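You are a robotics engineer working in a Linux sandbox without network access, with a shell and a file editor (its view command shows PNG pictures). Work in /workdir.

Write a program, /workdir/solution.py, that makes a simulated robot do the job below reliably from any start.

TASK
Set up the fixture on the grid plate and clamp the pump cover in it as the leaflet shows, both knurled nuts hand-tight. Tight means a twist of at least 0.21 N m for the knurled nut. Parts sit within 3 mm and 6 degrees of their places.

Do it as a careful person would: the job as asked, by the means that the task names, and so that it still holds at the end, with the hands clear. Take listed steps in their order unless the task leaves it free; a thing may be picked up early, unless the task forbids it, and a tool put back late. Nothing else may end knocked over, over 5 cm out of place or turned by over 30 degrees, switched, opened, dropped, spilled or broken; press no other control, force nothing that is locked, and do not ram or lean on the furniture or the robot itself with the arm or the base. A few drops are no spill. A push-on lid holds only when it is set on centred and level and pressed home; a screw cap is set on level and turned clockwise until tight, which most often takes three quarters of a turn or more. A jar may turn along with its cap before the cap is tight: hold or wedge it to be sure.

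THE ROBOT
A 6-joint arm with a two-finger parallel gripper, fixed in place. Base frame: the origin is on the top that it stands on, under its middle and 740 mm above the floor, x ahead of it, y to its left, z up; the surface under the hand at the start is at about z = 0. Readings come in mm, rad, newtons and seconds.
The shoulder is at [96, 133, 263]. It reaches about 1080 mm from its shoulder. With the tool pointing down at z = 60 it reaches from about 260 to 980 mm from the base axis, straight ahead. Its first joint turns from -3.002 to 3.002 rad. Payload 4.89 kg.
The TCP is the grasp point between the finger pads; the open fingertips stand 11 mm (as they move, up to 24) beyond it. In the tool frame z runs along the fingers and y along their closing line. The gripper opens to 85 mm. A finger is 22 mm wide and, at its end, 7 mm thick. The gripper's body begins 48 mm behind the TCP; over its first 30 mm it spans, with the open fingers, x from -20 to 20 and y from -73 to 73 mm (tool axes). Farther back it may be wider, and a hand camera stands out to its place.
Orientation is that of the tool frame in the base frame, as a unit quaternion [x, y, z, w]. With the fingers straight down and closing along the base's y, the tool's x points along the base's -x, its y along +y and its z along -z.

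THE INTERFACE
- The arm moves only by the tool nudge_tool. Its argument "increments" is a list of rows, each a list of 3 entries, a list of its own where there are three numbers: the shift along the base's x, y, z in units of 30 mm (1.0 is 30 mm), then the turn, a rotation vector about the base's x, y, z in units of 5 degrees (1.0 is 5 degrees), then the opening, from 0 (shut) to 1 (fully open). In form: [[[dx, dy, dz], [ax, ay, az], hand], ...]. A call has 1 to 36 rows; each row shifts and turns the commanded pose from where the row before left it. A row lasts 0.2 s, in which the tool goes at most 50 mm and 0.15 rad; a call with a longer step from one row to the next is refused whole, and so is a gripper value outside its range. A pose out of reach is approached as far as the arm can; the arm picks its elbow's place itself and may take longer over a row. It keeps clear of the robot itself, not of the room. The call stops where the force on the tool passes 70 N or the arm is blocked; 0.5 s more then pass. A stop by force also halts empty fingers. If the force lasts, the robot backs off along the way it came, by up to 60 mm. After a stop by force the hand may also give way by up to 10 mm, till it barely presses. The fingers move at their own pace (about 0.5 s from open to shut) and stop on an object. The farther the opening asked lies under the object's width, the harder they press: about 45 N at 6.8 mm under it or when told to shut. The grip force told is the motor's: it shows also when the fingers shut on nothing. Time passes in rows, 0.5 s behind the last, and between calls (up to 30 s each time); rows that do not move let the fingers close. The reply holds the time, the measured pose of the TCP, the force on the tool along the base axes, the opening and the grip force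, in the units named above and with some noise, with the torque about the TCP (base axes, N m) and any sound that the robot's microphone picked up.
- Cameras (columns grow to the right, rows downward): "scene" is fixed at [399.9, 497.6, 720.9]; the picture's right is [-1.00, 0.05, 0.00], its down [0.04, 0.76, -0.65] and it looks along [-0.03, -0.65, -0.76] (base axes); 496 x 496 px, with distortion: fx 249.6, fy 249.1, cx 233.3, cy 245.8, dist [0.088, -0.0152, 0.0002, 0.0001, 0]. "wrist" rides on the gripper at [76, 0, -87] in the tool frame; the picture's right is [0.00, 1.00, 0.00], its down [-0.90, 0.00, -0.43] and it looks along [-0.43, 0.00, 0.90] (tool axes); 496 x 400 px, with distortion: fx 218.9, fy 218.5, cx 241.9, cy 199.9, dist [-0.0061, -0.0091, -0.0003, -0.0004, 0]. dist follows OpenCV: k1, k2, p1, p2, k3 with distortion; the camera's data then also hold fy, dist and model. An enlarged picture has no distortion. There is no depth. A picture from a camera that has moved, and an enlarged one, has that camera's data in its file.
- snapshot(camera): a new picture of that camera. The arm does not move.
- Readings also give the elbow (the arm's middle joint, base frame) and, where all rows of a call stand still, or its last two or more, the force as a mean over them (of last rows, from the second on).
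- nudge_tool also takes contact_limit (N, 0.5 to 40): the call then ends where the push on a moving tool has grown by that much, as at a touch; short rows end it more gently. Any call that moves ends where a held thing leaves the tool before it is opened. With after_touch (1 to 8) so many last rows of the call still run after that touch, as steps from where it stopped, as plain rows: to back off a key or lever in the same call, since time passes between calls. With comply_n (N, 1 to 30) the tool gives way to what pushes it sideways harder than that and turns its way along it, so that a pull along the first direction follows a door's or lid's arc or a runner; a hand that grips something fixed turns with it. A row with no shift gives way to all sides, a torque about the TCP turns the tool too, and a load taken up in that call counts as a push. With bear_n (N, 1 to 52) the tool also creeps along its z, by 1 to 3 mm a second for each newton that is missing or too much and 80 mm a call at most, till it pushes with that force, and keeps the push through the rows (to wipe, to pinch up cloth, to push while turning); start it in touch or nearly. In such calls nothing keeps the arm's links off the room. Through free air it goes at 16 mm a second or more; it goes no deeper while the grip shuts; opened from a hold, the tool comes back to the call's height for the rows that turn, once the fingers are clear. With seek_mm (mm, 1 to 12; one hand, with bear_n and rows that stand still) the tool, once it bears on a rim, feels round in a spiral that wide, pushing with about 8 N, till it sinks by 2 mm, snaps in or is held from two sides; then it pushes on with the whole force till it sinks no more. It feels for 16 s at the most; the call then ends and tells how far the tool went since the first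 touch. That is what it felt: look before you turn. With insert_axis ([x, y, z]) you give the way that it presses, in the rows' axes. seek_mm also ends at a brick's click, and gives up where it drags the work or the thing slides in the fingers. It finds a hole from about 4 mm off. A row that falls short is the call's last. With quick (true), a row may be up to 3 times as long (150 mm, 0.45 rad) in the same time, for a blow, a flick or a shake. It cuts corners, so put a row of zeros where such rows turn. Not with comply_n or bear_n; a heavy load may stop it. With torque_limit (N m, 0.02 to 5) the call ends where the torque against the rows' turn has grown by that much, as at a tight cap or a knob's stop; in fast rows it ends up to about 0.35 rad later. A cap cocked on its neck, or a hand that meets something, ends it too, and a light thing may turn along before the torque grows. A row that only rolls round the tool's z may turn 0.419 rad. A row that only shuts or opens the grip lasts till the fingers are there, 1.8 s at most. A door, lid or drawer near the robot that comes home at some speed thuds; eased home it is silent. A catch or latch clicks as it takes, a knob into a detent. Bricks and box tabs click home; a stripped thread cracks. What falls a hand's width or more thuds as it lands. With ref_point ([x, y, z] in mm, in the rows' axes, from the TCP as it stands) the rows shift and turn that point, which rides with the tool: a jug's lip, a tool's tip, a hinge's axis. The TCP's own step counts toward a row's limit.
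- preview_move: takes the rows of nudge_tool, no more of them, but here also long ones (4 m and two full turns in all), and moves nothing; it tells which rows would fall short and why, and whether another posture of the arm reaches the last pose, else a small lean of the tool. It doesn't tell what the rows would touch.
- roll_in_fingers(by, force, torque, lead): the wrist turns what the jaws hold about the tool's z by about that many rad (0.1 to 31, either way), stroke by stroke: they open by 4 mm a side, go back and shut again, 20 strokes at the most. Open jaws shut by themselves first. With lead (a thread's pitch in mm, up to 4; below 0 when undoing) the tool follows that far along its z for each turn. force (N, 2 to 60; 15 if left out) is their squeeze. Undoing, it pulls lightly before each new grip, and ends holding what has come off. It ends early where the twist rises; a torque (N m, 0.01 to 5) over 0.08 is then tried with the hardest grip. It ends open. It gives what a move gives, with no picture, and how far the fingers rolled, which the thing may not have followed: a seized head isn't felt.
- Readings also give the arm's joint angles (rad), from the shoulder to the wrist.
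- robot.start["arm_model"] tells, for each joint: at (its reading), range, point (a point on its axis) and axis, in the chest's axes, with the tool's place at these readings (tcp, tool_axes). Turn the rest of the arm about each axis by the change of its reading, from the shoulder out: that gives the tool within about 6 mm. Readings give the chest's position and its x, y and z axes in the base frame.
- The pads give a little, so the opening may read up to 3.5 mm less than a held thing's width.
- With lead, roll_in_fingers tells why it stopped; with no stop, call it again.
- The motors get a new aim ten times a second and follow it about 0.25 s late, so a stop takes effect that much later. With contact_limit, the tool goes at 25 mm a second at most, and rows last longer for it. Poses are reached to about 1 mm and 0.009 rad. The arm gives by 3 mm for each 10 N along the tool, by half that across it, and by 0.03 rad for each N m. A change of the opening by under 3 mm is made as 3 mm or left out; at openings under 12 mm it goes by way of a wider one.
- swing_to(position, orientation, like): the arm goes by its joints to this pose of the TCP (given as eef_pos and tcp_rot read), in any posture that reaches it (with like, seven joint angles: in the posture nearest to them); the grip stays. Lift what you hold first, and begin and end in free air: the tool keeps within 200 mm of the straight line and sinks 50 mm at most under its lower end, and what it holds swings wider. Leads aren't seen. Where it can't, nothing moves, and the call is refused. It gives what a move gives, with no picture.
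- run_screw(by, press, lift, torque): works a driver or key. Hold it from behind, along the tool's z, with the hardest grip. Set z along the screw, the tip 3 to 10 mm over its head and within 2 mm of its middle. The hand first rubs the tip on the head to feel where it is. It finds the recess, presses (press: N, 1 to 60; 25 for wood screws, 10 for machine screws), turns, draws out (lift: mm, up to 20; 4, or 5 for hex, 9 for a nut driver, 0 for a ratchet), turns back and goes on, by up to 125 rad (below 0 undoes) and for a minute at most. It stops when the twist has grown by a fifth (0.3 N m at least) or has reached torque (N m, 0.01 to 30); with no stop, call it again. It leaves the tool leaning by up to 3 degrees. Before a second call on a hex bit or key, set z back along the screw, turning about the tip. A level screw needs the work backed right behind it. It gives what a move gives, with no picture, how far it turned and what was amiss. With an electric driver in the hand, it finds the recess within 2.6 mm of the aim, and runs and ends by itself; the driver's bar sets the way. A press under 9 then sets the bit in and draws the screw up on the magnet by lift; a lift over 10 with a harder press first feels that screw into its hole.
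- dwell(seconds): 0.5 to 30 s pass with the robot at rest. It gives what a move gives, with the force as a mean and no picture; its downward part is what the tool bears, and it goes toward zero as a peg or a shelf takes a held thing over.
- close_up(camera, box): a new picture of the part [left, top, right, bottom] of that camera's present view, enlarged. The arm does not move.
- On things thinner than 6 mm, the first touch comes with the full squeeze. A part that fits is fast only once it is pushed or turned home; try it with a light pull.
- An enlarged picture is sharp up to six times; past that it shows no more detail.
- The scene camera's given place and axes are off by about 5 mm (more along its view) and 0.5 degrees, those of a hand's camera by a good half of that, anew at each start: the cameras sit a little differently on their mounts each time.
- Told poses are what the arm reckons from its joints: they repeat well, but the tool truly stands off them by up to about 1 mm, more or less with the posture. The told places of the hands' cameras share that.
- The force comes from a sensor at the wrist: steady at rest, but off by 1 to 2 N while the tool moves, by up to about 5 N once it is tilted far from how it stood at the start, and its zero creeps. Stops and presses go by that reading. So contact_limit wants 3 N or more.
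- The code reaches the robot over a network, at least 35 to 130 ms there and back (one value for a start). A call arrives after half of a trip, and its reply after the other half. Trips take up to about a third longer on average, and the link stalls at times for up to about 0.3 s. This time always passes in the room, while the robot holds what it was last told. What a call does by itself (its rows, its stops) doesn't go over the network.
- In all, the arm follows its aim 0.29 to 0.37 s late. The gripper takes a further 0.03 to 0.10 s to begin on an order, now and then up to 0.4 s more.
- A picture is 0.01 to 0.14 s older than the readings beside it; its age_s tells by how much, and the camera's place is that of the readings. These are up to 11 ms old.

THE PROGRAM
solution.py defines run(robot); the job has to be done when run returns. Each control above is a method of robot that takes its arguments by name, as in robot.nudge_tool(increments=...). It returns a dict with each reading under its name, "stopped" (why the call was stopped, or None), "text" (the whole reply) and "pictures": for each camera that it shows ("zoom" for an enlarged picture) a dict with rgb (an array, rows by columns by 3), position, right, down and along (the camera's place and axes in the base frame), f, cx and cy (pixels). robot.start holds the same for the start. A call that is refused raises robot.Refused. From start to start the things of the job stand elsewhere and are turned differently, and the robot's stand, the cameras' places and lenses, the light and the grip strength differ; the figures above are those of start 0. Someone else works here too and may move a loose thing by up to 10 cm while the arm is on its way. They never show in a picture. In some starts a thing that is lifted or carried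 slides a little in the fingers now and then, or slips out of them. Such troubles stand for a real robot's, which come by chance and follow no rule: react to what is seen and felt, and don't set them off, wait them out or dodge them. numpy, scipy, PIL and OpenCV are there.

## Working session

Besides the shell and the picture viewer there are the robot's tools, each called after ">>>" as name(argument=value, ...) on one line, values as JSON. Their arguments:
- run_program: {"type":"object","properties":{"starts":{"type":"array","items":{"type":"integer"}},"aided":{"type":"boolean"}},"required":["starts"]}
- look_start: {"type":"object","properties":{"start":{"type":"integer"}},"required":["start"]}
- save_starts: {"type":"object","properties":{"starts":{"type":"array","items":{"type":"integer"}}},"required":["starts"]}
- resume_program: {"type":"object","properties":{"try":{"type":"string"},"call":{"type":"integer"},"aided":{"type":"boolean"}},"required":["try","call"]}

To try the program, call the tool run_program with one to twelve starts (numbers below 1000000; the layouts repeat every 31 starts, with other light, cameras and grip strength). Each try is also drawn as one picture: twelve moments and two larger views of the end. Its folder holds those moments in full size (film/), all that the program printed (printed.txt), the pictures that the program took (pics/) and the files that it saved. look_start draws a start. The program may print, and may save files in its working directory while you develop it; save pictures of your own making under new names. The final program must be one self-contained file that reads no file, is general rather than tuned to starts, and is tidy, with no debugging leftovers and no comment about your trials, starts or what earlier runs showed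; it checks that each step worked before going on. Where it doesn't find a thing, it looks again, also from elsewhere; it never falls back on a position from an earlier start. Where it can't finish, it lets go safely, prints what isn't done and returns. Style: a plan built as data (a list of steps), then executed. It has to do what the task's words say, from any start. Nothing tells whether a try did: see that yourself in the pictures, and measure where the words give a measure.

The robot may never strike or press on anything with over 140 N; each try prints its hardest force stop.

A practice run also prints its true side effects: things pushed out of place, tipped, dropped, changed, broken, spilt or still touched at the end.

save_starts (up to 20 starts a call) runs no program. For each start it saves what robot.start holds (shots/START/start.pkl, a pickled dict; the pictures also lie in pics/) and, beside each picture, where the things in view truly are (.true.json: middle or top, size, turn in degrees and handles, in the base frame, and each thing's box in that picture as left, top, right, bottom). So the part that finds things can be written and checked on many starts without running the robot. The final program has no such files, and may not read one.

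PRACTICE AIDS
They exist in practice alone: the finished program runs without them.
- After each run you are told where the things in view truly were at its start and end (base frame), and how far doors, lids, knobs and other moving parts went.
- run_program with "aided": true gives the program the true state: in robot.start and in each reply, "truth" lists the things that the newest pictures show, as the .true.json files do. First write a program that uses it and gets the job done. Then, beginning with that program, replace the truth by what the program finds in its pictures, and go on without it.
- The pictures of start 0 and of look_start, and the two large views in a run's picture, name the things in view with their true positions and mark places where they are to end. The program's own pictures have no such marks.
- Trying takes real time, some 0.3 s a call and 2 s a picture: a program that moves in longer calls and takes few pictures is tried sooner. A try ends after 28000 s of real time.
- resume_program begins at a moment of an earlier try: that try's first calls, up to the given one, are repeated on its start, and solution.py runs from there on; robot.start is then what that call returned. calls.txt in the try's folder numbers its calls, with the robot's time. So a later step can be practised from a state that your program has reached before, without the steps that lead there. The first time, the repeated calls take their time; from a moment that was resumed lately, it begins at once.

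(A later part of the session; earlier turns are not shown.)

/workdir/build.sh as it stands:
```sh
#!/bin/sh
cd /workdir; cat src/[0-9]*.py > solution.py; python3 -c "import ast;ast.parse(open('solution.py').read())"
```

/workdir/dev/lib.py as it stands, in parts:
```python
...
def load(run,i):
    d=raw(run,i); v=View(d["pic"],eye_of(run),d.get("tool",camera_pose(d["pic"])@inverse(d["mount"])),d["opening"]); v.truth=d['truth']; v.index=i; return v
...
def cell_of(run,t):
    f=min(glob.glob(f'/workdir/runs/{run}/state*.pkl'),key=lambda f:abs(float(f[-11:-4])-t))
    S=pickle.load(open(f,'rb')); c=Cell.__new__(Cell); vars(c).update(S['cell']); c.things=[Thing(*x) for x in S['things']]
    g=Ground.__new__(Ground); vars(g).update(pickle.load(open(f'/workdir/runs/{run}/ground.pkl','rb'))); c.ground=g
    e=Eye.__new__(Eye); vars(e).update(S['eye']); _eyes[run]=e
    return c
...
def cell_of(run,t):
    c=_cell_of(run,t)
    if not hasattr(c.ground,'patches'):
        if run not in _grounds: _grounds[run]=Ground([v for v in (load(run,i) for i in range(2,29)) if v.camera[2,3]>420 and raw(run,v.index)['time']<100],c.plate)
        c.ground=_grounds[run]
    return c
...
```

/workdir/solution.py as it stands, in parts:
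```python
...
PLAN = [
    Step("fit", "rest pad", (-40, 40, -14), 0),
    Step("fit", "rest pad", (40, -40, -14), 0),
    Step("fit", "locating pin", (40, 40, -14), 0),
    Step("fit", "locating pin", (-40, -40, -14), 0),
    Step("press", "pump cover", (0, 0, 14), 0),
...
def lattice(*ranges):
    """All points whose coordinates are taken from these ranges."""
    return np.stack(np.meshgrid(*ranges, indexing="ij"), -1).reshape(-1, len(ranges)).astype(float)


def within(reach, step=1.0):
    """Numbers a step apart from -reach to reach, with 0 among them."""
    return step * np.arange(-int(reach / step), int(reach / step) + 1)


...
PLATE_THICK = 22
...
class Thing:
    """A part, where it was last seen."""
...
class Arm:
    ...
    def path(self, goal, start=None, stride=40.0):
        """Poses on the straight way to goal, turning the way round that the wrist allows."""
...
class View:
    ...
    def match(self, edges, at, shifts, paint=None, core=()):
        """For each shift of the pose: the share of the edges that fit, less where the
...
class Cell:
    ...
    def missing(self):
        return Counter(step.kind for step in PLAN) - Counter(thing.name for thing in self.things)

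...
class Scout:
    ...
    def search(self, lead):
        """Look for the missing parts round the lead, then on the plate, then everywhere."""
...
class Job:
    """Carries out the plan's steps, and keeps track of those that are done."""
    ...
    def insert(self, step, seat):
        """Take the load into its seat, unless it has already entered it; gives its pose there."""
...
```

```bash
cd /workdir && cat src/45_cell.py src/48_room.py
```

```text
# ---------------------------------------------------------------- what stands where

def attitudes(kind, tilt):
    """The turns, a step apart, that a part can have at that tilt in degrees."""
    if not kind.repeat:
        return [tipped((0, 0, 0), yaw, tilt * DEG) for yaw in (ROUND if tilt % 180 else [0])]
    sides = np.linspace(0, 2 * np.pi, max(round(20 * np.sin(tilt * DEG)), 1), endpoint=False)
    return [tipped((0, 0, 0), yaw + side, tilt * DEG) @ upright((0, 0, 0), -side)
            for yaw in np.arange(0, kind.repeat, (10 if tilt else 5) * DEG) for side in sides]


class Cell:
    """What is known of the workplace."""

    def __init__(self, plate):
        self.plate = plate
        self.ground = None
        self.leaflet = np.zeros((0, 3))
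        self.furniture = np.zeros((0, 3))
        self.things = []

    @property
    def table(self):
        return self.plate[2, 3] - PLATE_THICK

    def plate_clouds(self):
        clouds = [PLATE.cloud, PLATE_TABS.cloud] + [STUD.cloud + stud for stud in STUDS]
        return [carry(self.plate, cloud) for cloud in clouds]

    def obstacles(self, but=None):
        """Points on all that stands on the table, the leaflet apart."""
        return np.concatenate([self.furniture, *self.plate_clouds()]
                              + [thing.cloud for thing in self.things if thing is not but])

    def furnish(self):
        """Take in the rack, and the pegs under the washers with their strip."""
        pegs = [np.r_[thing.at[:2, 3], self.table] for thing in self.things
                if thing.at[2, 3] > self.table + PEG_SHOULDER / 2]
        clouds = [self.ground.blocks(self.things)] + [PEG.cloud + peg for peg in pegs]
        if len(pegs) == 2:
            strip = upright(np.mean(pegs, 0), np.arctan2(*(pegs[1] - pegs[0])[1::-1]))
            clouds.append(carry(strip, STRIP.cloud))
        self.furniture = np.concatenate(clouds)

    def missing(self):
        return Counter(step.kind for step in PLAN) - Counter(thing.name for thing in self.things)

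    def blobs(self, views, name):
        """Places where the views show an unexplained patch like such a part."""
        kind, spots = KINDS[name], []
        known = [self.leaflet] + [t.cloud for t in self.things if t.kind.colour == kind.colour]
        known += self.plate_clouds() if kind.colour == "grey" else []
        for view in views:
            for spot in view.blobs(kind, self.table + BLOB_HEIGHT, known):
                if all(apart(spot, other) > 14 for other in spots):
                    spots.append(spot)
        return spots

    def examine(self, views, name, spot, tilts=None, polish=False):
        """The agreement and the pose of such a part near the spot.

        tilts: those to start from, in degrees; with none, it is taken to stand as laid out.
        """
        kind, fallen, reach = KINDS[name], bool(tilts), 20
        views = [view for view in views
                 if view.shows(spot + lattice([-12, 12], [-12, 12], [0, 20])).mean() > 0.7]
        views = sorted(views, key=lambda view: apart(view.camera[:3, 3], spot))[:3]
        if not views:
            return 0.0, upright(spot)
        rise = PEG_SHOULDER if name == "thick washer" else 0
        if fallen:
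            obstacles = self.obstacles()
            below = obstacles[apart(obstacles, spot) < reach + np.ptp(kind.shape.cloud[:, 0]) / 2]
            rise = max(rise, below[:, 2].max(initial=0) - self.table)
        guesses = []
        for level in np.arange(0, rise + 1, 25) + min(rise / 2, 12):
            guesses += [kind.shape.resting(turn, np.r_[spot[:2], self.table + level])
                        for tilt in tilts or [0] for turn in attitudes(kind, tilt)]
        shifts = lattice(within(reach), within(reach), within(min(rise / 2, 12), 1.75))
        sway = 0.2 if fallen else 0.004
        spread = (2, 2, 2 if rise or fallen else 0.3, sway, sway, 0.1)
        score, at = seek(views, kind, guesses, shifts, spread, density=1.5)
        if polish and score > 0.35:
            guesses = [turned(at, turn * UP, carry(at, kind.shape.middle))
                       for turn in within(8, 4) * DEG]
            shifts = lattice(within(3, 0.5), within(3, 0.5), within(3))
            score, at = max((score, at), seek(views, kind, guesses, shifts, spread), key=first)
        return score, self.settled(kind, at)

    def settled(self, kind, at):
        """The pose, put exactly on the table, a peg or the plate if it nearly lies so."""
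        if not kind.repeat:
            at = tipped(at[:3, 3], np.arctan2(at[1, 2], at[0, 2]), tilt_of(at))
        tilt = min(np.radians(kind.rests), key=lambda rest: abs(rest - tilt_of(at)))
        middle = carry(at, kind.shape.middle)
        righted = turned(at, unit(np.cross(UP, at[:3, 2])) * (tilt - tilt_of(at)), middle)
        for level in (0, PEG_SHOULDER, PLATE_THICK):
            flat = kind.shape.resting(righted, np.r_[middle[:2], self.table + level])
            if (abs(tilt - tilt_of(at)) < 7 * DEG
                    and abs(carry(flat, kind.shape.middle)[2] - middle[2]) < 2.5):
                return flat
        return at

    def is_free(self, thing, slack=2.5):
        """Whether the thing would stand clear of the table, the plate and the other parts."""
        core = carry(thing.at, thing.shape.core)
        if (thing.cloud[:, 2].min() < self.table - slack
                or PLATE.contains(carry(inverse(self.plate), core + slack * UP)).mean() > 0.3):
            return False
        others = [(other.shape, other.at) for other in self.things if other is not thing]
        others += [(PLATE_TABS, self.plate)] + [(STUD, self.plate @ pose(stud)) for stud in STUDS]
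        return not any(shape.contains(carry(inverse(at), core)).mean() > 0.1
                       or thing.shape.contains(carry(inverse(thing.at) @ at, shape.core)).mean() > 0.1
                       for shape, at in others)


# ---------------------------------------------------------------- holds and ways

MOST_LEAN = 56 * DEG

# Where a part is to go: into its seat, or else down on the table at that tilt.
Goal = namedtuple("Goal", "place yaws tilt is_seat")
# hold: the tool's pose in the part's frame; the fingers close from opening to width.
Grasp = namedtuple("Grasp", "merit thing hold opening width goal")


def bite(shape, grip, turn, floors):
    """The hold with that turn that takes most of the part between the fingers, and how much.

    floors: the planes (normal, level) of the part's frame that the fingertips stay above.
    """
    axes, offsets = turn[:3, :3], lattice(within(12), [0], within(12, 0.4))
    tips = grip.contact.mean(0) + offsets @ axes.T
    allowed = np.all([tips @ normal - np.abs(normal @ axes) @ (11, grip.width / 2 + 12, 0) > level
                      for normal, level in floors], 0)
    wider = shape.cloud[np.abs((shape.cloud - tips[0]) @ axes[:, 1]) > grip.width / 2 + 0.7]
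    local = (wider - tips[:, None]) @ axes
    allowed &= ~((np.abs(local[..., 0]) < 12.5) & (local[..., 2] < 1.5)).any(1)
    local = (grip.contact - tips[:, None]) @ axes
    depth = np.minimum(-local[..., 2] / 6, (10 - np.abs(local[..., 0])) / 2)
    length = 0.5 * np.clip(depth, 0, 1).sum(1) * allowed
    best = np.argmax(np.minimum(length, 22) - 0.1 * np.abs(offsets[:, 0]) - 0.05 * offsets[:, 2]
                     - 9 * ~allowed)
    return pose(tips[best]) @ turn @ pose(-fingertip(grip.width) * UP), length[best]


def floor_of(kind, up):
    """The plane on which a part lies when that direction of its frame points up."""
    return (UP, kind.floor) if up[2] > 0.99 else (up, (kind.shape.cloud @ up).min() + 1.5)


def laid(hold, tilt):
    """A round part's turn that has that tilt, and the hand that holds it as high as can be."""
    x, y, _ = hold[:3, 2] + 0.01 * hold[:3, 0]
    return tipped((0, 0, 0), 0, tilt) @ upright((0, 0, 0), -np.arctan2(y, x) * bool(tilt))


def shortfall(kind, hold, width):
    """How far the fingertips reach under the part's floor."""
    return kind.floor - carry(hold, hand_corners(width)[:16])[:, 2].min()


def comfort(gap):
    """What a gap round the hand is worth: the first mm count most."""
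    return 5 * np.sqrt(min(gap, 10)) if gap > 0 else -np.inf


class Room:
    """The room that the arm has among the things, one of them left out."""

    def __init__(self, arm, cell, but=None):
        self.arm, self.cell = arm, cell
        self.points = cell.obstacles(but)
        self.tree = KDTree(self.points[:, :2])

    def gap(self, tool, opening, load=None, under=1.0):
        """The least gap round the arm and its load, not counting what is that far under them."""
        posture = self.arm.posture(tool)
        if posture is None:
            return -np.inf
        heights = carry(tool, hand_corners(opening))[:, 2] - self.cell.table
        solids, lowest = [(tool, hand_boxes(opening))], heights.min()
        if load:
            solids.append((tool @ load.held, load.shape.box))
            lowest = min(lowest, carry(tool @ load.held, load.shape.cloud)[:, 2].min() - self.cell.table)
        near = self.points[self.tree.query_ball_point(tool[:2, 3], 190)]
        near = near[near[:, 2] > self.cell.table + lowest - under]
        leaflet = self.cell.leaflet
        gaps = [heights[48:].min() - 6, lowest if lowest < under - 1 else np.inf]
        for at, boxes in solids:
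            gaps += [box_gap(carry(inverse(at), near), boxes),
                     box_gap(carry(inverse(at), leaflet), boxes) - 10]
        for start, end, radius in posture.rods:
            low = min(start[2], end[2]) - radius - self.cell.table
            gaps += [low - 15, rod_gap(leaflet, start, end, radius) - 10]
            if low < 100:
                gaps.append(rod_gap(self.points, start, end, radius) - 10)
        return min(gaps)

    def way(self, start, goal, opening, load):
        """Poses from above start to above goal, as low as a safe gap allows; none if it can't.

        The empty hand keeps above the height of the parts; a load is carried low and slowly.
        """
        stride, margin, least = (20, 12, 0) if load else (40, 14, 105)
        poses, lifts = self.arm.path(goal, start, stride), []
        for tool in poses:
            low = max(self.cell.table + least - tool[2, 3], 0)
            lifts.append(next((lift for lift in np.arange(low, 300, 6) if self.gap(
                shifted(tool, lift * UP), opening, load, margin + 1) > margin), None))
            if lifts[-1] is None:
                return []
        steps = np.abs(np.subtract.outer(*2 * [np.arange(len(poses))]))
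        lifts = (np.array(lifts) - 0.7 * stride * np.maximum(steps - 1, 0)).max(1)
        return [shifted(tool, lift * UP) for tool, lift in zip(poses, lifts)]

    def placing(self, kind, hold, width, goal, near):
        """The merit of the best pose at the goal for a part held so, and that pose.

        near: a pose of the tool from which the wrist should not have to turn far.
        """
        roll, options, best = self.arm.posture(near), [], (-np.inf, None)
        above = goal.is_seat * max(shortfall(kind, hold, width), 0) * UP
        for yaw in goal.yaws:
            at = upright(goal.place, yaw) @ laid(hold, goal.tilt)
            at = at if goal.is_seat else kind.shape.resting(at, goal.place)
            tool = shifted(at @ hold, above)
            posture = self.arm.posture(tool)
            if posture and -tool[2, 2] > np.cos(MOST_LEAN + 10 * DEG):
                cost = (0.3 * abs(posture.roll - (roll.roll if roll else 0))
                        + 3 * max(abs(posture.roll) - 2, 0))
                options.append((cost, at, tool))
        for cost, at, tool in sorted(options, key=first):
            if comfort(10) - cost > best[0] and self.arm.has_play(tool):
                best = max(best, (comfort(self.gap(tool, width + 8)) - cost, at), key=first)
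        return best

    def grasp(self, thing, grips, goal, straight, tried):
        """The best grasp that takes the thing to the goal, if any; straight: along its axis."""
        kind, up = thing.kind, thing.at[2, :3]
        options, best = [], (-np.inf, None)
        for rank, grip in enumerate(grips):
            for turn in grip.turns:
                if -up @ turn[:3, 2] > np.cos(MOST_LEAN) and not (straight and turn[2, 2] > -0.999):
                    up_at_goal = laid(turn, goal.tilt)[2, :3]
                    leans = np.arccos(np.clip(-turn[:3, 2] @ np.c_[up, up_at_goal], -1, 1))
                    if leans.max() < MOST_LEAN:
                        options.append(((14 * leans + 8 * leans ** 2).sum() + rank, grip, turn,
                                        up_at_goal))
        for cost, grip, turn, up_at_goal in sorted(options, key=first):
            if 2 * comfort(10) + min(0.35 * len(grip.contact), 8) - cost < best[0] + 1:
                continue
            floors = [floor_of(kind, up), floor_of(kind, up_at_goal)]
            if goal.is_seat and up[2] < 0.7:
                floors[1] = (UP, kind.floor - 6)
            hold, length = bite(kind.shape, grip, turn, floors)
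            tool = thing.at @ hold
            if (length < 1.5 or straight and apart(hold[:3, 3], UP) > 1
                    or not self.arm.has_play(tool)
                    or any(np.abs(tool - other)[:3].dot((10, 10, 10, 0.2)).max() < 4
                           for other in tried)):
                continue
            gap = self.gap(tool, grip.width + 6)
            merit = comfort(gap) + min(length, 8) - cost
            if merit + comfort(10) > best[0]:
                merit += self.placing(kind, hold, grip.width, goal, tool)[0]
                merit -= 0.4 * abs(self.arm.posture(tool).roll)
                opening = grip.width + np.clip(gap + 4, 6, 14)
                best = max(best, (merit, Grasp(merit, thing, hold, opening, grip.width, goal)),
                           key=first)
        return best[1]
```

```bash
cd /workdir && head -c 28000 src/50_job.py
```

```text
# ---------------------------------------------------------------- looking

SEEN = 0.5  # the agreement from which a part counts as seen
CLEAR = 0.75  # and that from which there is no doubt of it


class Scout:
    """Takes the hand from place to place, and finds things with its camera."""

    def __init__(self, arm):
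        self.arm, self.eye, self.cell = arm, Eye(arm), None
        self.stations, self.views, self.inspected = [], [], []

    def bearing(self, point):
        return np.arctan2(*(point - self.arm.base)[1::-1])

    def route(self, goal, opening, load=None):
        """Poses from above the tool to above goal, if need be by way of the plate; or none."""
        arm, room, hub = self.arm, Room(self.arm, self.cell), self.cell.plate[:3, 3] + 220 * UP
        for stops in ([arm.at, goal], [arm.at, hand_pose(hub, self.bearing(hub)), goal]):
            legs = [room.way(a, b, opening, load) for a, b in zip(stops, stops[1:])]
            if all(legs) and arm.allows(sum(legs, []) + [goal]):
                return sum(legs, [])
        return []

    def travel(self, goal, opening=None, load=None):
        """Up, across and down to goal. Tells whether there was a way."""
        arm = self.arm
        poses = self.route(goal, max(opening or 0, arm.opening), load)
        if poses:
            if poses[0][2, 3] > arm.at[2, 3] + 1:
                arm.go(poses[0], stride=15 if load else 40)
            arm.follow(poses[1:], opening)
            if poses[-1][2, 3] > goal[2, 3] + 1:
                arm.go(goal, stride=20)
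        return bool(poses)

    def view(self, points, margin, yaw, distance, slant):
        """A view of the points from about that side, distance and slant."""
        room, middle = Room(self.arm, self.cell), np.atleast_2d(points).mean(0)
        options = product((0, 0.25, 0.6), within(165, 15) * DEG, within(40, 10) * DEG)
        tools = (self.eye.stand(middle, yaw + turn, distance * (1 + farther), slant * DEG, lean)
                 for farther, turn, lean in sorted(options, key=lambda o: np.abs(o) @ (2, 1, 2)))
        free = (tool for tool in tools if room.gap(tool, FULL_OPENING, under=20) > 20
                and abs(self.arm.posture(tool).roll) < 2.7)
        for tool in islice(free, 0, 60, 5):
            if self.travel(tool, FULL_OPENING):
                return self.eye.look(points, margin)
        raise Trouble("there is no place to look from")

    def pair(self, points, margin, distance, slant):
        """Two views of the points from different sides."""
        bearing = self.bearing(np.atleast_2d(points).mean(0))
        side = 1 if wrap(yaw_of(self.arm.at) + np.pi - bearing) > 0 else -1
        return [self.view(points, margin, bearing + turn * DEG, distance, slant)
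                for turn in (55 * side, -55 * side)]

    # -- the workplace

    def explore(self):
        """Find the plate, the leaflet and the parts, and fit the camera to the plate."""
        self.cell = cell = Cell(self.find_plate())
        self.lay_out_stations()
        for reach in (500, 800):
            self.survey(reach)
            leaflet, share = Ground(self.views, cell.plate).leaflet()
            if DEBUG: say('leaflet', pp(leaflet), share)
            if share > 0.75:
                break
        else:
            raise Trouble("the leaflet was not found")
        cell.leaflet = carry(leaflet, LEAFLET)
        self.measure_plate()
        self.identify(self.views, fallen=False)
        if cell.missing():
            self.survey(800)
            self.identify(self.views, fallen=False)
        cell.ground = Ground(self.views, cell.plate)
        cell.furnish()

    def find_plate(self):
        arm, eye = self.arm, self.eye
        arm.go(shifted(arm.at, UP * max(400 - arm.at[2, 3], 1)), FULL_OPENING)
        for bearing in np.radians([-15, -65, 35, -115, 85]):
            tool = eye.stand(carry(upright(arm.base * (1, 1, 0), bearing), (440, 0, 0)), bearing, 500)
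            if not arm.allows(arm.path(tool)):
                continue
            arm.go(tool)
            plate, share = find_grid(eye.shoot((0, 0), (eye.size[0], CLEAR_ROWS)), PLATE_THICK)
            if share > 0.3:
                arm.go(eye.stand(plate[:3, 3], self.bearing(plate[:3, 3]), 420, 3 * DEG))
                view = eye.look(plate[:3, 3], 200)
                plate, share = find_grid(view, PLATE_THICK)
                if DEBUG: say('grid', share, pp(plate))
                if share > 0.6:
                    eye.take_table_colour(view, plate)
                    return plate
        raise Trouble("the grid plate was not found")

    def lay_out_stations(self):
        """Places to survey, to and fro on arcs round the robot."""
        base, ahead = np.r_[self.arm.base[:2], self.cell.table], self.bearing(self.cell.plate[:3, 3])
        self.stations = [carry(upright(base, ahead + side * turn), (radius, 0, 0))
                         for radius, side in ((330, 1), (590, -1), (850, 1))
                         for turn in within(1.7, 270 / (radius + 60))]
        self.views = []

    def survey(self, reach):
        """Add views of the stations that are left within that reach of the plate."""
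        distances = apart(np.reshape(self.stations, (-1, 3)), self.cell.plate[:3, 3])
        for station in [s for s, distance in zip(self.stations, distances) if distance < reach]:
            with suppress(Trouble):
                self.views.append(self.view(station, 195, self.bearing(station), 440, 3))
        self.stations = [s for s, distance in zip(self.stations, distances) if distance >= reach]

    def measure_plate(self):
        """Feel the plate's height, fit it and the camera to views, and find its labelled side."""
        arm, cell, plate = self.arm, self.cell, self.cell.plate
        ahead = self.bearing(plate[:3, 3])
        views, marks = [], {}
        for yaw in sorted(yaw_of(plate) + np.arange(4) * np.pi / 2, key=lambda y: wrap(y - ahead)):
            views.append(self.view(carry(plate, GRID), 12, yaw, 250, 8))
            side = -round(np.sin(yaw - yaw_of(plate)))
            if side:
                face = lattice([-70, 70], [65 * side, 30 * side], [-20, 0])
                marks[side] = self.view(carry(plate, face), 12, yaw, 290, 34)
        touch = hand_pose(carry(plate, (20, 20, fingertip(0))), ahead)
        if not self.travel(shifted(touch, 40 * UP), 1):
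            raise Trouble("there is no free way to the plate")
        arm.go(shifted(touch, 12 * UP), 0)
        if arm.go(shifted(touch, -10 * UP), stride=1.5, contact_limit=5):
            raise Trouble("the plate's top was not felt")
        top = arm.at[2, 3] - fingertip(0)
        arm.go(shifted(touch, 60 * UP))
        plate, share = self.eye.calibrate(views + list(marks.values()), plate, top)
        lettering = {side: view.detail(carry(plate, lattice(within(45, 0.4), [65 * side],
                                                            within(4, 0.4) - 11)).reshape(-1, 21, 3))
                     for side, view in marks.items()}
        if DEBUG: say('calibrated', pp(plate), share, pp(self.eye.correction)); say('label', np.array([lettering[1], lettering[-1]]) * 100)
        if share < 0.7 or max(lettering.values()) < 2 * min(lettering.values()):
            raise Trouble("the plate's holes or its label could not be made out")
        cell.plate = plate @ upright((0, 0, 0), np.pi * (lettering[1] > lettering[-1]))

    # -- the parts

    def sightings(self, views, fallen, spots):
        """Missing parts that seem to be at the spots, or else where their colour is, best first."""
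        cell, found = self.cell, []
        for name in cell.missing():
            kind = KINDS[name]
            tilts = kind.rests[:1 if kind.repeat else None] if fallen else None
            for spot in cell.blobs(views, name) if spots is None else spots:
                score, at = cell.examine(views, name, spot, tilts)
                thing = Thing(name, at)
                if fallen and spots is None and cell.ground.is_new(spot, kind.colour):
                    found.append((score + 1, thing if score > CLEAR else Thing(name, pose(spot))))
                elif score > SEEN and cell.is_free(thing, 10 if fallen else 2.5):
                    found.append((score, thing))
        return sorted(found, key=first, reverse=True)

    def identify(self, views, fallen, spots=None):
        """Take in the missing parts that the views show, looking closely where there is doubt."""
        cell, most_looks = self.cell, len(self.inspected) + 5
        while missing := cell.missing():
            sightings = self.sightings(views, fallen, spots)
            for score, thing in sightings:
                if (thing.name not in cell.missing() or not (fallen or cell.is_free(thing))
                        or any(apart(thing.middle, spot) < 8 for spot in self.inspected)):
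                    continue
                doubtful = fallen or score < CLEAR or any(
                    other.name != thing.name and rival > score - 0.15
                    and apart(other.middle, thing.middle) < 12 for rival, other in sightings)
                if DEBUG: say('sighting', thing.name, score, thing.middle, tilt_of(thing.at) / DEG, bool(doubtful))
                if not doubtful:
                    cell.things.append(thing)
                elif len(self.inspected) < most_looks:
                    self.inspected.append(thing.middle)
                    cell.things += self.inspect(thing)
            if cell.missing() == missing:
                break

    def inspect(self, sighted):
        """The missing part that two close views show where one was sighted, as a list."""
        cell, spot, fits = self.cell, sighted.middle, []
        views = self.pair(spot, 28 + np.ptp(sighted.shape.cloud, axis=0).max() / 2, 200, 22)
        names = [name for name in cell.missing() if KINDS[name].colour == sighted.kind.colour]
        for stage in range(3):
            for name in names:
                kind = KINDS[name]
                slants = [(12, 24), range(36, kind.rests[-1] or 50, 14)]
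                slants = slants if kind.repeat else [range(15, 180, 25), []]
                for tilt in [kind.rests, *slants][stage]:
                    score, at = cell.examine(views, name, spot, [tilt], polish=True)
                    if cell.is_free(Thing(name, at)):
                        fits.append((score, Thing(name, at)))
            score, thing = max(fits, key=first, default=(0, None))
            if score > CLEAR:
                break
        if DEBUG: say('  inspect', views[0].index, [(t.name[-3:], round(float(s), 2), round(tilt_of(t.at) / DEG)) for s, t in sorted(fits, key=first)[-4:]])
        if DEBUG: thing and tell(views[0].eye, thing)
        return [thing] if score > SEEN + 0.06 else []

    def search(self, lead):
        """Look for the missing parts round the lead, then on the plate, then everywhere."""
        cell, self.inspected = self.cell, []
        lead = cell.plate[:3, 3] if lead is None else lead
        views = self.pair(np.r_[lead[:2], cell.table], 170, 380, 10)
        self.identify(views, fallen=True)
        self.identify(views, True, [np.r_[lead[:2], cell.table + 10]])
        if cell.missing():
            views = self.pair(carry(cell.plate, GRID), 45, 300, 12)
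            self.identify(views, fallen=True)
            spots = carry(cell.plate, lattice(within(160, 40), within(60, 30), [10]))
            self.identify(views, True, spots)
        if cell.missing():
            self.lay_out_stations()
        for reach in (500, 800):
            if cell.missing():
                self.survey(reach)
                self.identify(self.views, fallen=True)

    def locate(self, thing, views=None, reach=7):
        """How well the thing shows at about its place, and its pose, from where the hand is."""
        views = views or [self.eye.look(thing.cloud, reach + 3)]
        lying = np.sin(tilt_of(thing.at)) > 0.2
        turns = within(8, 4) * DEG if thing.kind.repeat or lying else [0]
        guesses = [turned(thing.at, turn * UP, thing.middle) for turn in turns]
        score, at = seek(views, thing.kind, guesses, lattice(*2 * [within(reach, 0.5)], [0]),
                         (2, 2, 0.2, 0.003, 0.003, 0.05))
        if DEBUG: say('locate', thing.name, views[0].index, score, at[:3, 3] - thing.at[:3, 3]); tell(self.eye, Thing(thing.name, at))
        return score, at


# ---------------------------------------------------------------- handling

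NUT_START = 7.5  # how far over its seat a nut stands before it is turned
HOVER = 22  # how far over the fixture a part is looked at before it goes in


class Load(Thing):
    """A part in the fingers; held is its pose in the tool's frame."""

    def __init__(self, thing, width, view):
        super().__init__(thing.name, thing.at)
        self.width = width
        self.held = inverse(view.tool) @ thing.at
        self.score, self.shown = self._fit(view, [self.held], 1)

    def _fit(self, view, guesses, reach):
        axes = view.tool[:3, :3]
        shifts = lattice(within(2 * reach, 0.5), within(1, 0.5), within(reach, 0.5)) @ axes.T
        spread = (2, 0.5, 2, 0.02, 0.06, 0.04 if self.kind.repeat else 0.02)
        score, at = seek([view], self.kind, [view.tool @ held for held in guesses], shifts, spread, axes)
        return score, inverse(view.tool) @ at

    def follow(self, view):
        """Find how far the part has slid and turned in the fingers since the last view."""
        score, shown = view.agreement(self.kind, view.tool @ self.shown), self.shown
        grip = (fingertip(self.width) - 6) * UP
        if score < self.score - 0.08:
            guesses = [shifted(turned(shown @ upright((0, 0, 0), spin), (0, pitch, 0), grip), sag * UP)
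                       for sag in (0, 8, 16) for pitch in within(16, 8) * DEG
                       for spin in (within(12, 4) * DEG if self.kind.repeat else [0])]
            fits = [(score + 0.05, shown), self._fit(view, [shown], 2), self._fit(view, guesses, 4)]
            score, shown = max(fits, key=lambda fit: fit[0] - 0.004 * np.linalg.norm(fit[1] - fits[0][1]))
        if DEBUG: say('in hand', view.index, score, 'was', self.score, carry(shown, self.shape.middle) - carry(self.shown, self.shape.middle), np.degrees(rotvec(shown @ inverse(self.shown))))
        if score < 0.8 * SEEN:
            raise Trouble(f"the {self.name} can't be made out in the fingers")
        slide = shown @ inverse(self.shown)
        self.held, self.shown = slide @ self.held, shown
        if DEBUG: tell(view.eye, Thing(self.name, view.tool @ self.held))
        return np.linalg.norm(carry(slide, grip) - grip), np.linalg.norm(rotvec(slide))

    @property
    def is_straight(self):
        off_axis = apart(carry(self.held, self.shape.middle), UP)
        return -self.held[2, 2] > np.cos(3 * DEG) and off_axis < 2.5


class Job:
    """Carries out the plan's steps, and keeps track of those that are done."""

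    def __init__(self, robot):
        self.arm = Arm(robot)
        self.scout = Scout(self.arm)
        self.done, self.load, self.lead, self.tried = {}, None, None, []

    @property
    def cell(self):
        return self.scout.cell

    def work(self):
        self.scout.explore()
        attempts = Counter()
        while len(self.done) < len(PLAN) or not self.review():
            step = next(step for step in PLAN if step not in self.done)
            attempts[step] += 1
            if attempts[step] > ATTEMPTS or self.arm.state["time"] > TIME_ALLOWED:
                raise Trouble(f"the {step.kind} gives too much trouble")
            try:
                self.attempt(step)
            except Trouble as trouble:
                print(f"{step.kind}: {trouble}")
                if DEBUG: say('TROUBLE', trouble)
                self.recover()

    def recover(self):
        """Free the hand, find what has gone astray, and check what was done before."""
        with suppress(Trouble):
            self.let_go()
            if DEBUG: save_state(self, 'R')
            if self.cell.missing():
                self.scout.search(self.lead)
            if not self.cell.missing():
                self.review()

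    def attempt(self, step):
        """Take one part as far towards the step's seat as one grasp can."""
        if DEBUG: say('=====', step.kind, step.seat, self.arm.state['time']); save_state(self, 'A')
        seat = self.seat(step)
        things = sorted((thing for thing in self.cell.things
                         if thing.name == step.kind and thing not in self.done.values()),
                        key=lambda thing: apart(thing.middle, seat.place))
        if not things:
            raise Trouble("it was not found")
        if step.action != "screw" and self.is_seated(things[0], seat):
            self.done[step] = things[0]
            return
        grasp = self.choose(step, things)
        self.lead = grasp.thing.middle
        self.tried.append(grasp.thing.at @ grasp.hold)
        self.approach(grasp)
        self.grip(grasp)
        if not grasp.goal.is_seat:
            self.set_down([grasp.goal])
            self.scout.search(self.lead)
            return
        at = self.insert(step, seat)
        if step.action == "screw":
            self.tighten(at)
        if step.action == "press":
            self.press()
        thing = self.release(at)
        score, thing.at = self.scout.locate(thing)
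        if score < 0.8 * SEEN or not self.is_seated(thing, seat):
            raise Trouble("it is not seen in its seat")
        self.cell.things.append(thing)
        self.done[step], self.tried = thing, []

    # -- choices

    def seat(self, step):
        repeat = KINDS[step.kind].repeat
        yaws = np.arange(0, 2 * np.pi, repeat) if repeat else ROUND
        return Goal(carry(self.cell.plate, step.seat), yaw_of(self.cell.plate) + step.yaw + yaws, 0, True)

    @staticmethod
    def is_seated(thing, seat, above=2.0):
        """Whether the thing stands on the seat's axis, at most that far above it."""
        askew = np.abs(wrap(seat.yaws - yaw_of(thing.at))).min() * bool(thing.kind.repeat)
        return (apart(thing.at[:3, 3], seat.place) < 2.5 and thing.at[2, 3] < seat.place[2] + above
                and max(tilt_of(thing.at), askew) < 4 * DEG)

    def clearings(self, near, tilts):
        """Goals on free parts of the table; a lying part is to lie across the arm's way."""
        spots = list(self.cell.ground.clearings(self.cell.things, self.arm.base, near))
        for tilt, spot in product(tilts, spots):
            across = self.scout.bearing(spot) + np.pi / 2 + np.add.outer((0, np.pi), within(0.3, 0.3))
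            yield Goal(spot, across.ravel() if 45 < tilt < 135 else ROUND, tilt * DEG, False)

    def choose(self, step, things):
        """A grasp that takes one of the things to its seat, or else makes it easier to take."""
        kind, seat = KINDS[step.kind], self.seat(step)
        is_post = step.seat[2] < 0
        rooms = [Room(self.arm, self.cell, thing) for thing in things]
        for thing, room in zip(things, rooms):
            if tilt_of(thing.at) < (135 if is_post else 45) * DEG:
                if grasp := room.grasp(thing, kind.grips, seat, step.action == "screw", self.tried):
                    return grasp
        for thing, room in zip(things, rooms):
            tilt = tilt_of(thing.at) / DEG
            tilts = [rest for rest in (kind.rests[1:] if is_post else (0, 55, *kind.rests[1:]))
                     if tilt - 135 < rest < tilt + 30]
            for goal in self.clearings(thing.middle, tilts):
                grips = kind.grips + (kind.spare if 45 < tilt < 135 else [])
                if grasp := room.grasp(thing, grips, goal, False, self.tried):
                    return grasp
        self.tried = []
        self.cell.things.remove(things[0])
        self.lead = things[0].middle
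        raise Trouble("there is no way to take hold of it")

    # -- moves

    def backed_off(self, tool, thing):
        """The tool's pose drawn back till the fingertips are clear of the thing."""
        local = carry(inverse(tool), thing.cloud)
        nearest = local[np.abs(local[:, 0]) < 25, 2].min()
        return tool @ pose((nearest - fingertip(0) - 12) * UP)

    def approach(self, grasp):
        """Bring the hand over the thing, and see exactly where that stands."""
        thing = grasp.thing
        if DEBUG: say('grasp', thing.name, grasp.merit, 'lean', 180 - tilt_of(thing.at @ grasp.hold) / DEG, 'tip', carry(grasp.hold, fingertip(grasp.width) * UP), 'open', grasp.opening, grasp.goal.place, grasp.goal.tilt / DEG)
        if not self.scout.travel(self.backed_off(thing.at @ grasp.hold, thing), grasp.opening):
            raise Trouble("there is no free way to it")
        for _ in range(3):
            score, at = self.scout.locate(thing)
            if score < SEEN:
                break
            moved, thing.at = apart(at[:3, 3], thing.at[:3, 3]), at
            if moved < 2:
                return
            self.arm.go(self.backed_off(at @ grasp.hold, thing))
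        self.cell.things.remove(thing)
        raise Trouble("it is not where it was last seen")

    def grip(self, grasp):
        arm, thing = self.arm, grasp.thing
        tool = thing.at @ grasp.hold
        arm.aim(self.backed_off(tool, thing), 1.0)
        self.cell.things.remove(thing)
        if not arm.go(tool, stride=5, contact_limit=6):
            if np.linalg.norm(arm.at[:3, 3] - tool[:3, 3]) > 4:
                raise Trouble("the fingers met something on their way to it")
            arm.go(shifted(arm.at, UP))
        arm.still(2, 0)
        view = self.scout.eye.look(thing.cloud, 8)
        score, thing.at = self.scout.locate(thing, [view], 4)
        if abs(arm.opening - grasp.width + 1) > 3 or score < 0.8 * SEEN:
            raise Trouble("the fingers did not close on it")
        self.load = Load(thing, grasp.width, view)

    def bring(self, goals, height):
        """Carry the load to that height over the first goal that suits it; gives its pose there."""
        arm, load = self.arm, self.load
        for goal in goals:
            at = Room(arm, self.cell).placing(load.kind, inverse(load.held), load.width, goal, arm.at)[1]
            if at is not None and self.scout.travel(shifted(at @ inverse(load.held), height * UP),
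                                                    load=load):
                return at
        raise Trouble("there is no room to put it down as it is held")

    def line_up(self, step, at):
        """See how the load lies in the fingers, and bring it just over its pose in the seat."""
        arm, load = self.arm, self.load
        if arm.opening < load.width / 2:
            raise Trouble("it has slipped out of the fingers")
        slid, turn = load.follow(self.scout.eye.look(carry(arm.at @ load.held, load.shape.cloud), 12))
        if slid > 9 or turn > 20 * DEG or step.action == "screw" and not load.is_straight:
            raise Trouble("it has slid too far in the fingers")
        arm.aim(shifted(at @ inverse(load.held), (load.kind.entry + 3) * UP), 0.6)

    def lower(self, step, at):
        """Lower the load to its pose in the seat, feeling for that. Tells whether it got there."""
        arm, load, is_nut = self.arm, self.load, step.action == "screw"
        tool = at @ inverse(load.held)
        end = NUT_START if is_nut else max(shortfall(load.kind, inverse(load.held), load.width), 0)
        if arm.at[2, 3] > tool[2, 3] + end - 3:
            arm.go(shifted(tool, (end - 4) * UP), stride=2, contact_limit=8)
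        is_held = True
        if is_nut or arm.at[2, 3] > tool[2, 3] + end + 1.5:
            is_held = arm.still(2, bear_n=12, seek_mm=4, insert_axis=[0, 0, -1])["stopped"]
        if DEBUG: say('depth', (arm.at - tool)[:3, 3], 'end', end)
        above = arm.at[2, 3] - tool[2, 3] - end
        return above < 1.5 and (not is_nut or above > -3.5 and "sank" in (is_held or ""))

    def insert(self, step, seat):
        """Take the load into its seat, unless it has already entered it; gives its pose there."""
        arm, load, entry = self.arm, self.load, self.load.kind.entry
        if self.is_seated(load, seat, entry):
            at = shifted(load.at, (seat.place - load.at[:3, 3]) * UP)
        else:
            at = self.bring([seat], entry + HOVER)
            self.line_up(step, at)
        for tries_left in (2, 1, 0):
            if self.lower(step, at):
                return at
            rise = at[2, 3] + entry + HOVER - (arm.at @ load.held)[2, 3]
            if not arm.go(shifted(arm.at, rise * UP), stride=4, contact_limit=20):
                self.load = None
                raise Trouble("it has jammed on its way in")
            if tries_left:
                self.line_up(step, at)
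        raise Trouble("it does not go into its seat")

    def press(self):
        """Press the load home with a yielding wrist, so that no pin stays cocked under it."""
        for _ in range(2):
            self.arm.still(5, bear_n=16, comply_n=1, insert_axis=[0, 0, -1])
        if self.arm.state["contact_force"][2] < 8:
            raise Trouble("it does not bear on its supports")

    def tighten(self, at):
        """Run the nut down till the twist asked for is reached; undo it if it binds too early."""
        arm, load, self.load = self.arm, self.load, None
        for _ in range(5):
            stopped = arm.call("roll_in_fingers", by=31, force=20, torque=TIGHT,
                               lead=THREAD_PITCH)["stopped"] or ""
            left = (arm.at @ load.held)[2, 3] - at[2, 3]
            if DEBUG: say('left', left)
            if stopped or left < -3:
                break
        if "torque asked" in stopped and left < NUT_START / 2:
            self.load = load
            return
        if arm.opening > load.width / 2:
            arm.call("roll_in_fingers", by=-31, force=30, lead=-THREAD_PITCH)
            self.load = load if abs(arm.opening - load.width) < 3 else None
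        raise Trouble("it did not run down tight")

    def set_down(self, goals):
        """Put the load on the table. As it may topple there, it has to be found anew."""
        at = self.bring(goals, 20)
        self.arm.go(shifted(at @ inverse(self.load.held), -8 * UP), stride=2.5, contact_limit=5)
        self.release(at)

    def release(self, at):
        """Open the fingers and draw them back from the load, which has that pose."""
        thing, opening = Thing(self.load.name, at), self.load.width + 8
        self.load, self.lead = None, at[:3, 3]
        self.arm.still(1, opening)
        self.arm.go(self.backed_off(self.arm.at, thing), stride=10)
        return thing

    def let_go(self):
        """After a trouble: put down what is still held, and lift the hand clear."""
        arm, load = self.arm, self.load
        self.lead = arm.at[:3, 3]
        if load and arm.opening > 4:
            try:
                self.set_down(self.clearings(self.lead, load.kind.rests))
            except Trouble:
                if self.load and arm.opening > 4:
                    arm.go(shifted(arm.at, (self.cell.table - arm.at[2, 3]) * UP), stride=4, contact_limit=5)
                self.lead = arm.at[:3, 3]
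        self.load = None
        if arm.grip < arm.opening or arm.opening < 4:
            arm.still(1, arm.opening + 8)
        if arm.at[2, 3] < 150:
            arm.go(shifted(arm.at @ pose(-25 * UP), 25 * UP), stride=10)

    def review(self):
        """Check the fitted parts that lie open to view. Tells whether all are in their seats."""
        uncovered = [step for step, thing in self.done.items() if not any(
            other.middle[2] > thing.middle[2] and apart(other.cloud, thing.middle).min() < 8
            for other in self.cell.things)]
        bearing = self.scout.bearing(self.cell.plate[:3, 3])
        for turn in (0, 1.2, -1.2):
            if uncovered:
                points = np.
```

```bash
cd /workdir && tail -c +28001 src/50_job.py; echo ------; cat dev/resume.py dev/lib.py dev/inject.py dev/sum.py
```

```text
concatenate([self.done[step].cloud for step in uncovered])
                box = lattice(*zip(points.min(0), points.max(0)))
                view = self.scout.view(box, 12, bearing + turn, 260, 10)
                for step in uncovered[:]:
                    score, at = self.scout.locate(self.done[step], [view], 4)
                    if score > SEEN and self.is_seated(Thing(step.kind, at), self.seat(step)):
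                        uncovered.remove(step)
        for step in uncovered:
            print(f"{step.kind}: it has left its seat")
            self.cell.things.remove(self.done.pop(step))
        return not uncovered


def run(robot):
    job = Job(robot)
    try:
        job.work()
    except Trouble as trouble:
        print(f"Stopped: {trouble}")
    try:
        if job.cell:
            job.let_go()
    except Trouble as trouble:
        print(f"The hand could not be lifted clear: {trouble}")
    for step in PLAN:
        if step not in job.done:
            print(f"Not done: {step.action} the {step.kind} at {step.seat[:2]}")
    if len(job.done) == len(PLAN):
        print("The fixture is set up and the cover is clamped.")
------
# usage: python dev/resume.py RUN statefile  -> appends a loader to solution.py, prints the call number
import sys,pickle,base64,zlib,re
run,f=sys.argv[1:3]
S=pickle.load(open(f'/workdir/runs/{run}/{f}','rb')); S['ground']=pickle.load(open(f'/workdir/runs/{run}/ground.pkl','rb')); S['ground'].pop('cells')
t=float(re.search(r'_([\d.]+)\.pkl',f).group(1))
print('call',[l.split()[0] for l in open(f'/workdir/runs/{run}/calls.txt') if re.match(r'\d+ [\d.]+ s',l) and float(l.split()[1])<=t+.01 and 'close_up' not in l][-1])
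open('/workdir/solution.py','a').write('''

import base64, zlib
_S = _pk.loads(zlib.decompress(base64.b64decode(%r)))
def _init(self, robot):
    new = lambda c, d: (lambda o: (vars(o).update(d), o)[1])(c.__new__(c))
    self.arm = new(Arm, dict(_S['arm'], robot=robot, state=robot.start))
    cell = new(Cell, dict(_S['cell'], things=[Thing(*t) for t in _S['things']]))
    steps = within(680, 4)
    cell.ground = new(Ground, dict(_S['ground'], cells=(cell.plate[:3, 3] + lattice(steps, steps, [-PLATE_THICK])).reshape(len(steps), len(steps), 3)))
    self.scout = new(Scout, dict(arm=self.arm, eye=new(Eye, dict(_S['eye'], arm=self.arm)), cell=cell, stations=[], views=[]))
    self.scout.explore = lambda: None
    self.done = {PLAN[i]: cell.things[j] for i, j in _S['done']}
    self.load, self.lead, self.tried = None, _S['lead'], []
Job.__init__ = _init
''' % base64.b64encode(zlib.compress(pickle.dumps(S))).decode())
import glob,pickle,os,sys,types
import numpy as np
np.set_printoptions(suppress=True,precision=2,linewidth=170)
exec(''.join(open(f).read() for f in sorted(glob.glob('/workdir/src/[0-9]*.py'))))
def log(*a): print(*[np.round(np.float64(x), 2).tolist() if isinstance(x, (np.ndarray, float, np.floating)) else x for x in a])
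say=log
RUNS=['009_start0']+[f'010_start{k}' for k in range(1,8)]
def raw(run,i): return pickle.load(open(f'/workdir/runs/{run}/view{i:03d}.pkl','rb'))
def nviews(run): return len(glob.glob(f'/workdir/runs/{run}/view*.pkl'))
_eyes={}
def eye_of(run):
    if run not in _eyes:
        d=raw(run,nviews(run)-1); e=Eye.__new__(Eye); e.mount,e.correction=d['mount'],d['corr']; _eyes[run]=e; e.take_table_colour(load(run,1),plate_of(run))
    return _eyes[run]
def load(run,i):
    d=raw(run,i); v=View(d["pic"],eye_of(run),d.get("tool",camera_pose(d["pic"])@inverse(d["mount"])),d["opening"]); v.truth=d['truth']; v.index=i; return v
def plate_of(run):
    L=open(f'/workdir/runs/{run}/log.txt').read().split('\n')
    p=eval([l for l in L if l.startswith('calibrated')][0].split('calibrated ')[1].split(']')[0]+']')
    T=upright(p[:3],np.radians(p[5]))
    m=[l for l in L if l.startswith('label')]
    if m:
        m=eval(m[0][6:])
        if m[0]>m[1]: T=T@upright((0,0,0),np.pi)
    return T
def survey(run): return [v for v in (load(run,i) for i in range(8,14)) if v.camera[2,3]>400]
def show(ims,nc,sc=1,out='/workdir/dev/m.png'):
    h=max(a.shape[0] for a in ims); w=max(a.shape[1] for a in ims)
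    nr=-(-len(ims)//nc); im=np.zeros((nr*h,nc*w,3),np.uint8)
    for i,a in enumerate(ims): im[i//nc*h:i//nc*h+a.shape[0],i%nc*w:i%nc*w+a.shape[1]]=np.clip(a,0,255)
    cv2.imwrite(out,cv2.resize(im[:,:,::-1],None,fx=sc,fy=sc,interpolation=cv2.INTER_CUBIC if sc>1 else cv2.INTER_AREA))
def draw(im,view,shape,at,col=(255,0,255),sc=1):
    for u,v in view.project(carry(at,view.outline(shape,at)[:,0])): cv2.circle(im,(int((u+.5)*sc),int((v+.5)*sc)),0 if sc<2 else 1,col,-1)
def cell_of(run,t):
    f=min(glob.glob(f'/workdir/runs/{run}/state*.pkl'),key=lambda f:abs(float(f[-11:-4])-t))
    S=pickle.load(open(f,'rb')); c=Cell.__new__(Cell); vars(c).update(S['cell']); c.things=[Thing(*x) for x in S['things']]
    g=Ground.__new__(Ground); vars(g).update(pickle.load(open(f'/workdir/runs/{run}/ground.pkl','rb'))); c.ground=g
    e=Eye.__new__(Eye); vars(e).update(S['eye']); _eyes[run]=e
    return c
_cell_of=cell_of; _grounds={}
def cell_of(run,t):
    c=_cell_of(run,t)
    if not hasattr(c.ground,'patches'):
        if run not in _grounds: _grounds[run]=Ground([v for v in (load(run,i) for i in range(2,29)) if v.camera[2,3]>420 and raw(run,v.index)['time']<100],c.plate)
        c.ground=_grounds[run]
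    return c
def job_of(run,t):
    f=min(glob.glob(f'/workdir/runs/{run}/state*.pkl'),key=lambda f:abs(float(f[-11:-4])-t)); S=pickle.load(open(f,'rb'))
    j=Job.__new__(Job); j.arm=Arm.__new__(Arm); vars(j.arm).update(S['arm']); j.scout=Scout.__new__(Scout); j.scout.arm=j.arm; j.scout.cell=cell_of(run,t)
    j.done={PLAN[i]:j.cell.things[k] for i,k in S['done']}; j.tried=[]; j.load=None
    j.arm.state=dict(eef_pos=[600,-100,200],tcp_rot=[0,1,0,0],opening=85); j.arm.allows=lambda p:True
    return j


# ---- practice harness: drop parts at random points of the carry
_follow, _attempt, _ctx = Arm.follow, Job.attempt, {}
def _att(self, step):
    if 'rng' not in _ctx:
        _ctx['rng'] = np.random.default_rng(int(abs(self.cell.plate[0, 3] * 10)) + INJECT_SEED); _ctx['seen'] = set()
    _ctx['job'] = self
    _ctx['drop'] = step not in _ctx['seen'] and _ctx['rng'].random() < INJECT_P
    _ctx['seen'].add(step)
    return _attempt(self, step)
def _fol(self, poses, opening=None, **guard):
    if _ctx.get('drop') and _ctx['job'].load and not guard and len(poses) > 4 and apart(poses[0][:3, 3], poses[-1][:3, 3]) > 30:
        _ctx['drop'] = False
        k = int(_ctx['rng'].random() ** 1.5 * (len(poses) - 2)); w = self.opening
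        rows = []
        for i, (a, b) in enumerate(zip([self.at] + poses, poses[:k + 2])):
            self.grip = 0 if i < k else w + 6
            rows += [self._row(a, b, 2)] * 2 if np.linalg.norm(rotvec(b @ inverse(a))) > .145 else [self._row(a, b)]
        for i in range(0, len(rows), 36): self.call('nudge_tool', increments=rows[i:i + 36])
        self.still(1, 0)
        raise Trouble('dropped on purpose %d/%d' % (k, len(poses)))
    return _follow(self, poses, opening, **guard)
Job.attempt, Arm.follow = _att, _fol
import sys,glob,re
for d in sorted(glob.glob(f'/workdir/runs/{sys.argv[1]}*')):
    L=open(d+'/log.txt').read().split('\n'); out=[]
    for i,l in enumerate(L):
        if l.startswith('====='): out.append('|'+l.split(' (')[0].split()[-1]+'@'+l.split()[-1].split('.')[0])
        elif l.startswith('TROUBLE'): out.append(f'[L{i+1} '+l[8:60].replace('stopped in ','')+']')
        elif 'seek_mm' in l: out.append('seek')
        elif l.startswith('  inspect') and out: out.append('insp')
    print(d.split('/')[-1],' '.join(out))
```

```bash
cd /workdir && python3 dev/sum.py 033; ls runs/033_start11/state*.pkl | tail -n 14 | xargs -n1 basename | tr '\n' ' '; wc -l runs/033_start11/calls.txt; df -h . | tail -1; free -m | head -2; nproc
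```

```text
033_start11 |pad@145 |pad@169 [L112 dropped on purpose 6/16] insp insp |pad@212 |pin@233 [L168 dropped on purpose 1/9] insp insp insp |pin@313 insp |pin@346 |pin@371 [L255 dropped on purpose 16/25] insp |pin@409 [L279 it is not where it was last seen] insp |pin@436 insp |pin@468 |cover@495 [L356 dropped on purpose 9/17] insp |cover@533 |post@563 [L414 dropped on purpose 0/11] insp |post@593 |post@616 |strap@645 [L486 dropped on purpose 2/16] insp insp insp insp insp insp |strap@829 |strap@855 [L560 it was not found] insp insp |strap@992 [L594 it was not found] insp insp insp insp |strap@1150 [L636 it was not found] insp insp insp insp insp |strap@1312 [L682 it was not found] insp insp insp insp |strap@1469 [L724 it was not found] insp insp insp insp insp |strap@1636 [L770 it was not found] insp insp insp insp insp |strap@1803 [L816 it was not found] insp insp insp insp insp |strap@1968 [L862 it was not found] insp insp insp insp insp
stateR_00251.3.pkl stateR_00391.9.pkl stateR_00419.4.pkl stateR_00515.7.pkl stateR_00578.7.pkl stateR_00662.7.pkl stateR_00857.1.pkl stateR_00997.0.pkl stateR_01154.4.pkl stateR_01316.5.pkl stateR_01474.0.pkl stateR_01640.4.pkl stateR_01807.9.pkl stateR_01972.3.pkl 1551 runs/033_start11/calls.txt
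/dev/vda        252G   12G   70G  14% /
               total        used        free      shared  buff/cache   available
Mem:            3984         382        3369          13         502        3602
2
```

```bash
cd /workdir && cat > dev/resume.py <<'EOF'
# usage: python dev/resume.py RUN statefile  -> appends a loader to solution.py, prints the call number
import sys,pickle,base64,zlib,re
sys.path.insert(0,'/workdir/dev')
from lib import cell_of
run,f=sys.argv[1:3]
t=float(re.search(r'_([\d.]+)\.pkl',f).group(1))
S=pickle.load(open(f'/workdir/runs/{run}/{f}','rb')); S['ground']=dict(vars(cell_of(run,t).ground)); S['ground'].pop('cells'); S['tag']=f[5]
print('call',[l.split()[0] for l in open(f'/workdir/runs/{run}/calls.txt') if re.match(r'\d+ [\d.]+ s',l) and float(l.split()[1])<=t+.01 and 'close_up' not in l][-1])
open('/workdir/solution.py','a').write('''

import base64, zlib
_S = _pk.loads(zlib.decompress(base64.b64decode(%r)))
def _init(self, robot):
    new = lambda c, d: (lambda o: (vars(o).update(d), o)[1])(c.__new__(c))
    self.arm = new(Arm, dict(_S['arm'], robot=robot, state=robot.start))
    cell = new(Cell, dict(_S['cell'], things=[Thing(*t) for t in _S['things']]))
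    steps = within(680, 4)
    cell.ground = new(Ground, dict(_S['ground'], cells=(cell.plate[:3, 3] + lattice(steps, steps, [-PLATE_THICK])).reshape(len(steps), len(steps), 3)))
    self.scout = new(Scout, dict(arm=self.arm, eye=new(Eye, dict(_S['eye'], arm=self.arm)), cell=cell, stations=[], views=[], inspected=[]))
    self.scout.explore = (lambda: self.scout.search(self.lead)) if _S['tag'] == 'R' and cell.missing() else (lambda: None)
    self.done = {PLAN[i]: cell.things[j] for i, j in _S['done']}
    self.load, self.lead, self.tried = None, _S['lead'], []
Job.__init__ = _init
''' % base64.b64encode(zlib.compress(pickle.dumps(S))).decode())
EOF
sh build.sh; python3 dev/resume.py 033_start11 stateR_00662.7.pkl; wc -c solution.py
```

```text
call 513
287370 solution.py
```

>>> resume_program(try="033_start11", call=513, aided=true)

```text
start 11: the program ran to its end; ended at 1255 s after 203 calls; force stops 0; side effects: none; picture: runs/034_start11/film.png
truly, at the start (base frame, mm): rest pad middle [863.0, -194.0, 14.0], turned -71.0 degrees; rest pad middle [692.0, -283.0, 14.0], turned -46.0 degrees; locating pin middle [579.0, -249.0, 10.0], turned 148.0 degrees; locating pin middle [680.0, -17.0, 20.0], turned -105.0 degrees; heel post middle [974.0, -82.0, 26.0], turned -28.0 degrees; heel post middle [683.0, -394.0, 26.0], turned -67.0 degrees; datum ball middle [770.0, 87.0, 25.0], turned 38.0 degrees; pump cover middle [292.0, -6.0, 17.0], turned 124.0 degrees; clamp strap middle [602.0, 113.0, 6.0], turned 46.0 degrees; thick washer middle [788.0, -110.0, 17.0], turned 135.0 degrees; clamp strap middle [534.0, 156.0, 6.0], turned 19.0 degrees; thick washer middle [753.0, -74.0, 17.0], turned 135.0 degrees; knurled nut middle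 [828.0, -138.0, 9.0], turned -149.0 degrees; knurled nut middle [500.0, -186.0, 9.0], turned 156.0 degrees; leaflet middle [435.0, -362.0, 133.0], turned 129.0 degrees
truly, at the end (base frame, mm): rest pad middle [601.0, -49.0, 22.0], turned -83.0 degrees; locating pin middle [658.0, -106.0, 28.0], turned -79.0 degrees; locating pin middle [545.0, -106.0, 28.0], turned -11.0 degrees; heel post middle [516.0, -21.0, 34.0], turned -24.0 degrees; heel post middle [686.0, -191.0, 34.0], turned -122.0 degrees; datum ball middle [544.0, 7.0, 33.0], turned 93.0 degrees; pump cover middle [601.0, -106.0, 53.0], turned 135.0 degrees; clamp strap middle [540.0, -45.0, 56.0], turned 135.0 degrees; clamp strap middle [661.0, -167.0, 56.0], turned -45.0 degrees; thick washer middle [657.0, -163.0, 65.0], turned 117.0 degrees; knurled nut middle [658.0, -163.0, 77.0], turned -174.0 degrees; knurled nut middle [544.0, -50.0, 77.0], turned 158.0 degrees; leaflet middle [435.0, -362.0, 133.0], turned 129.0 degrees
The fixture is set up and the cover is clamped.
```

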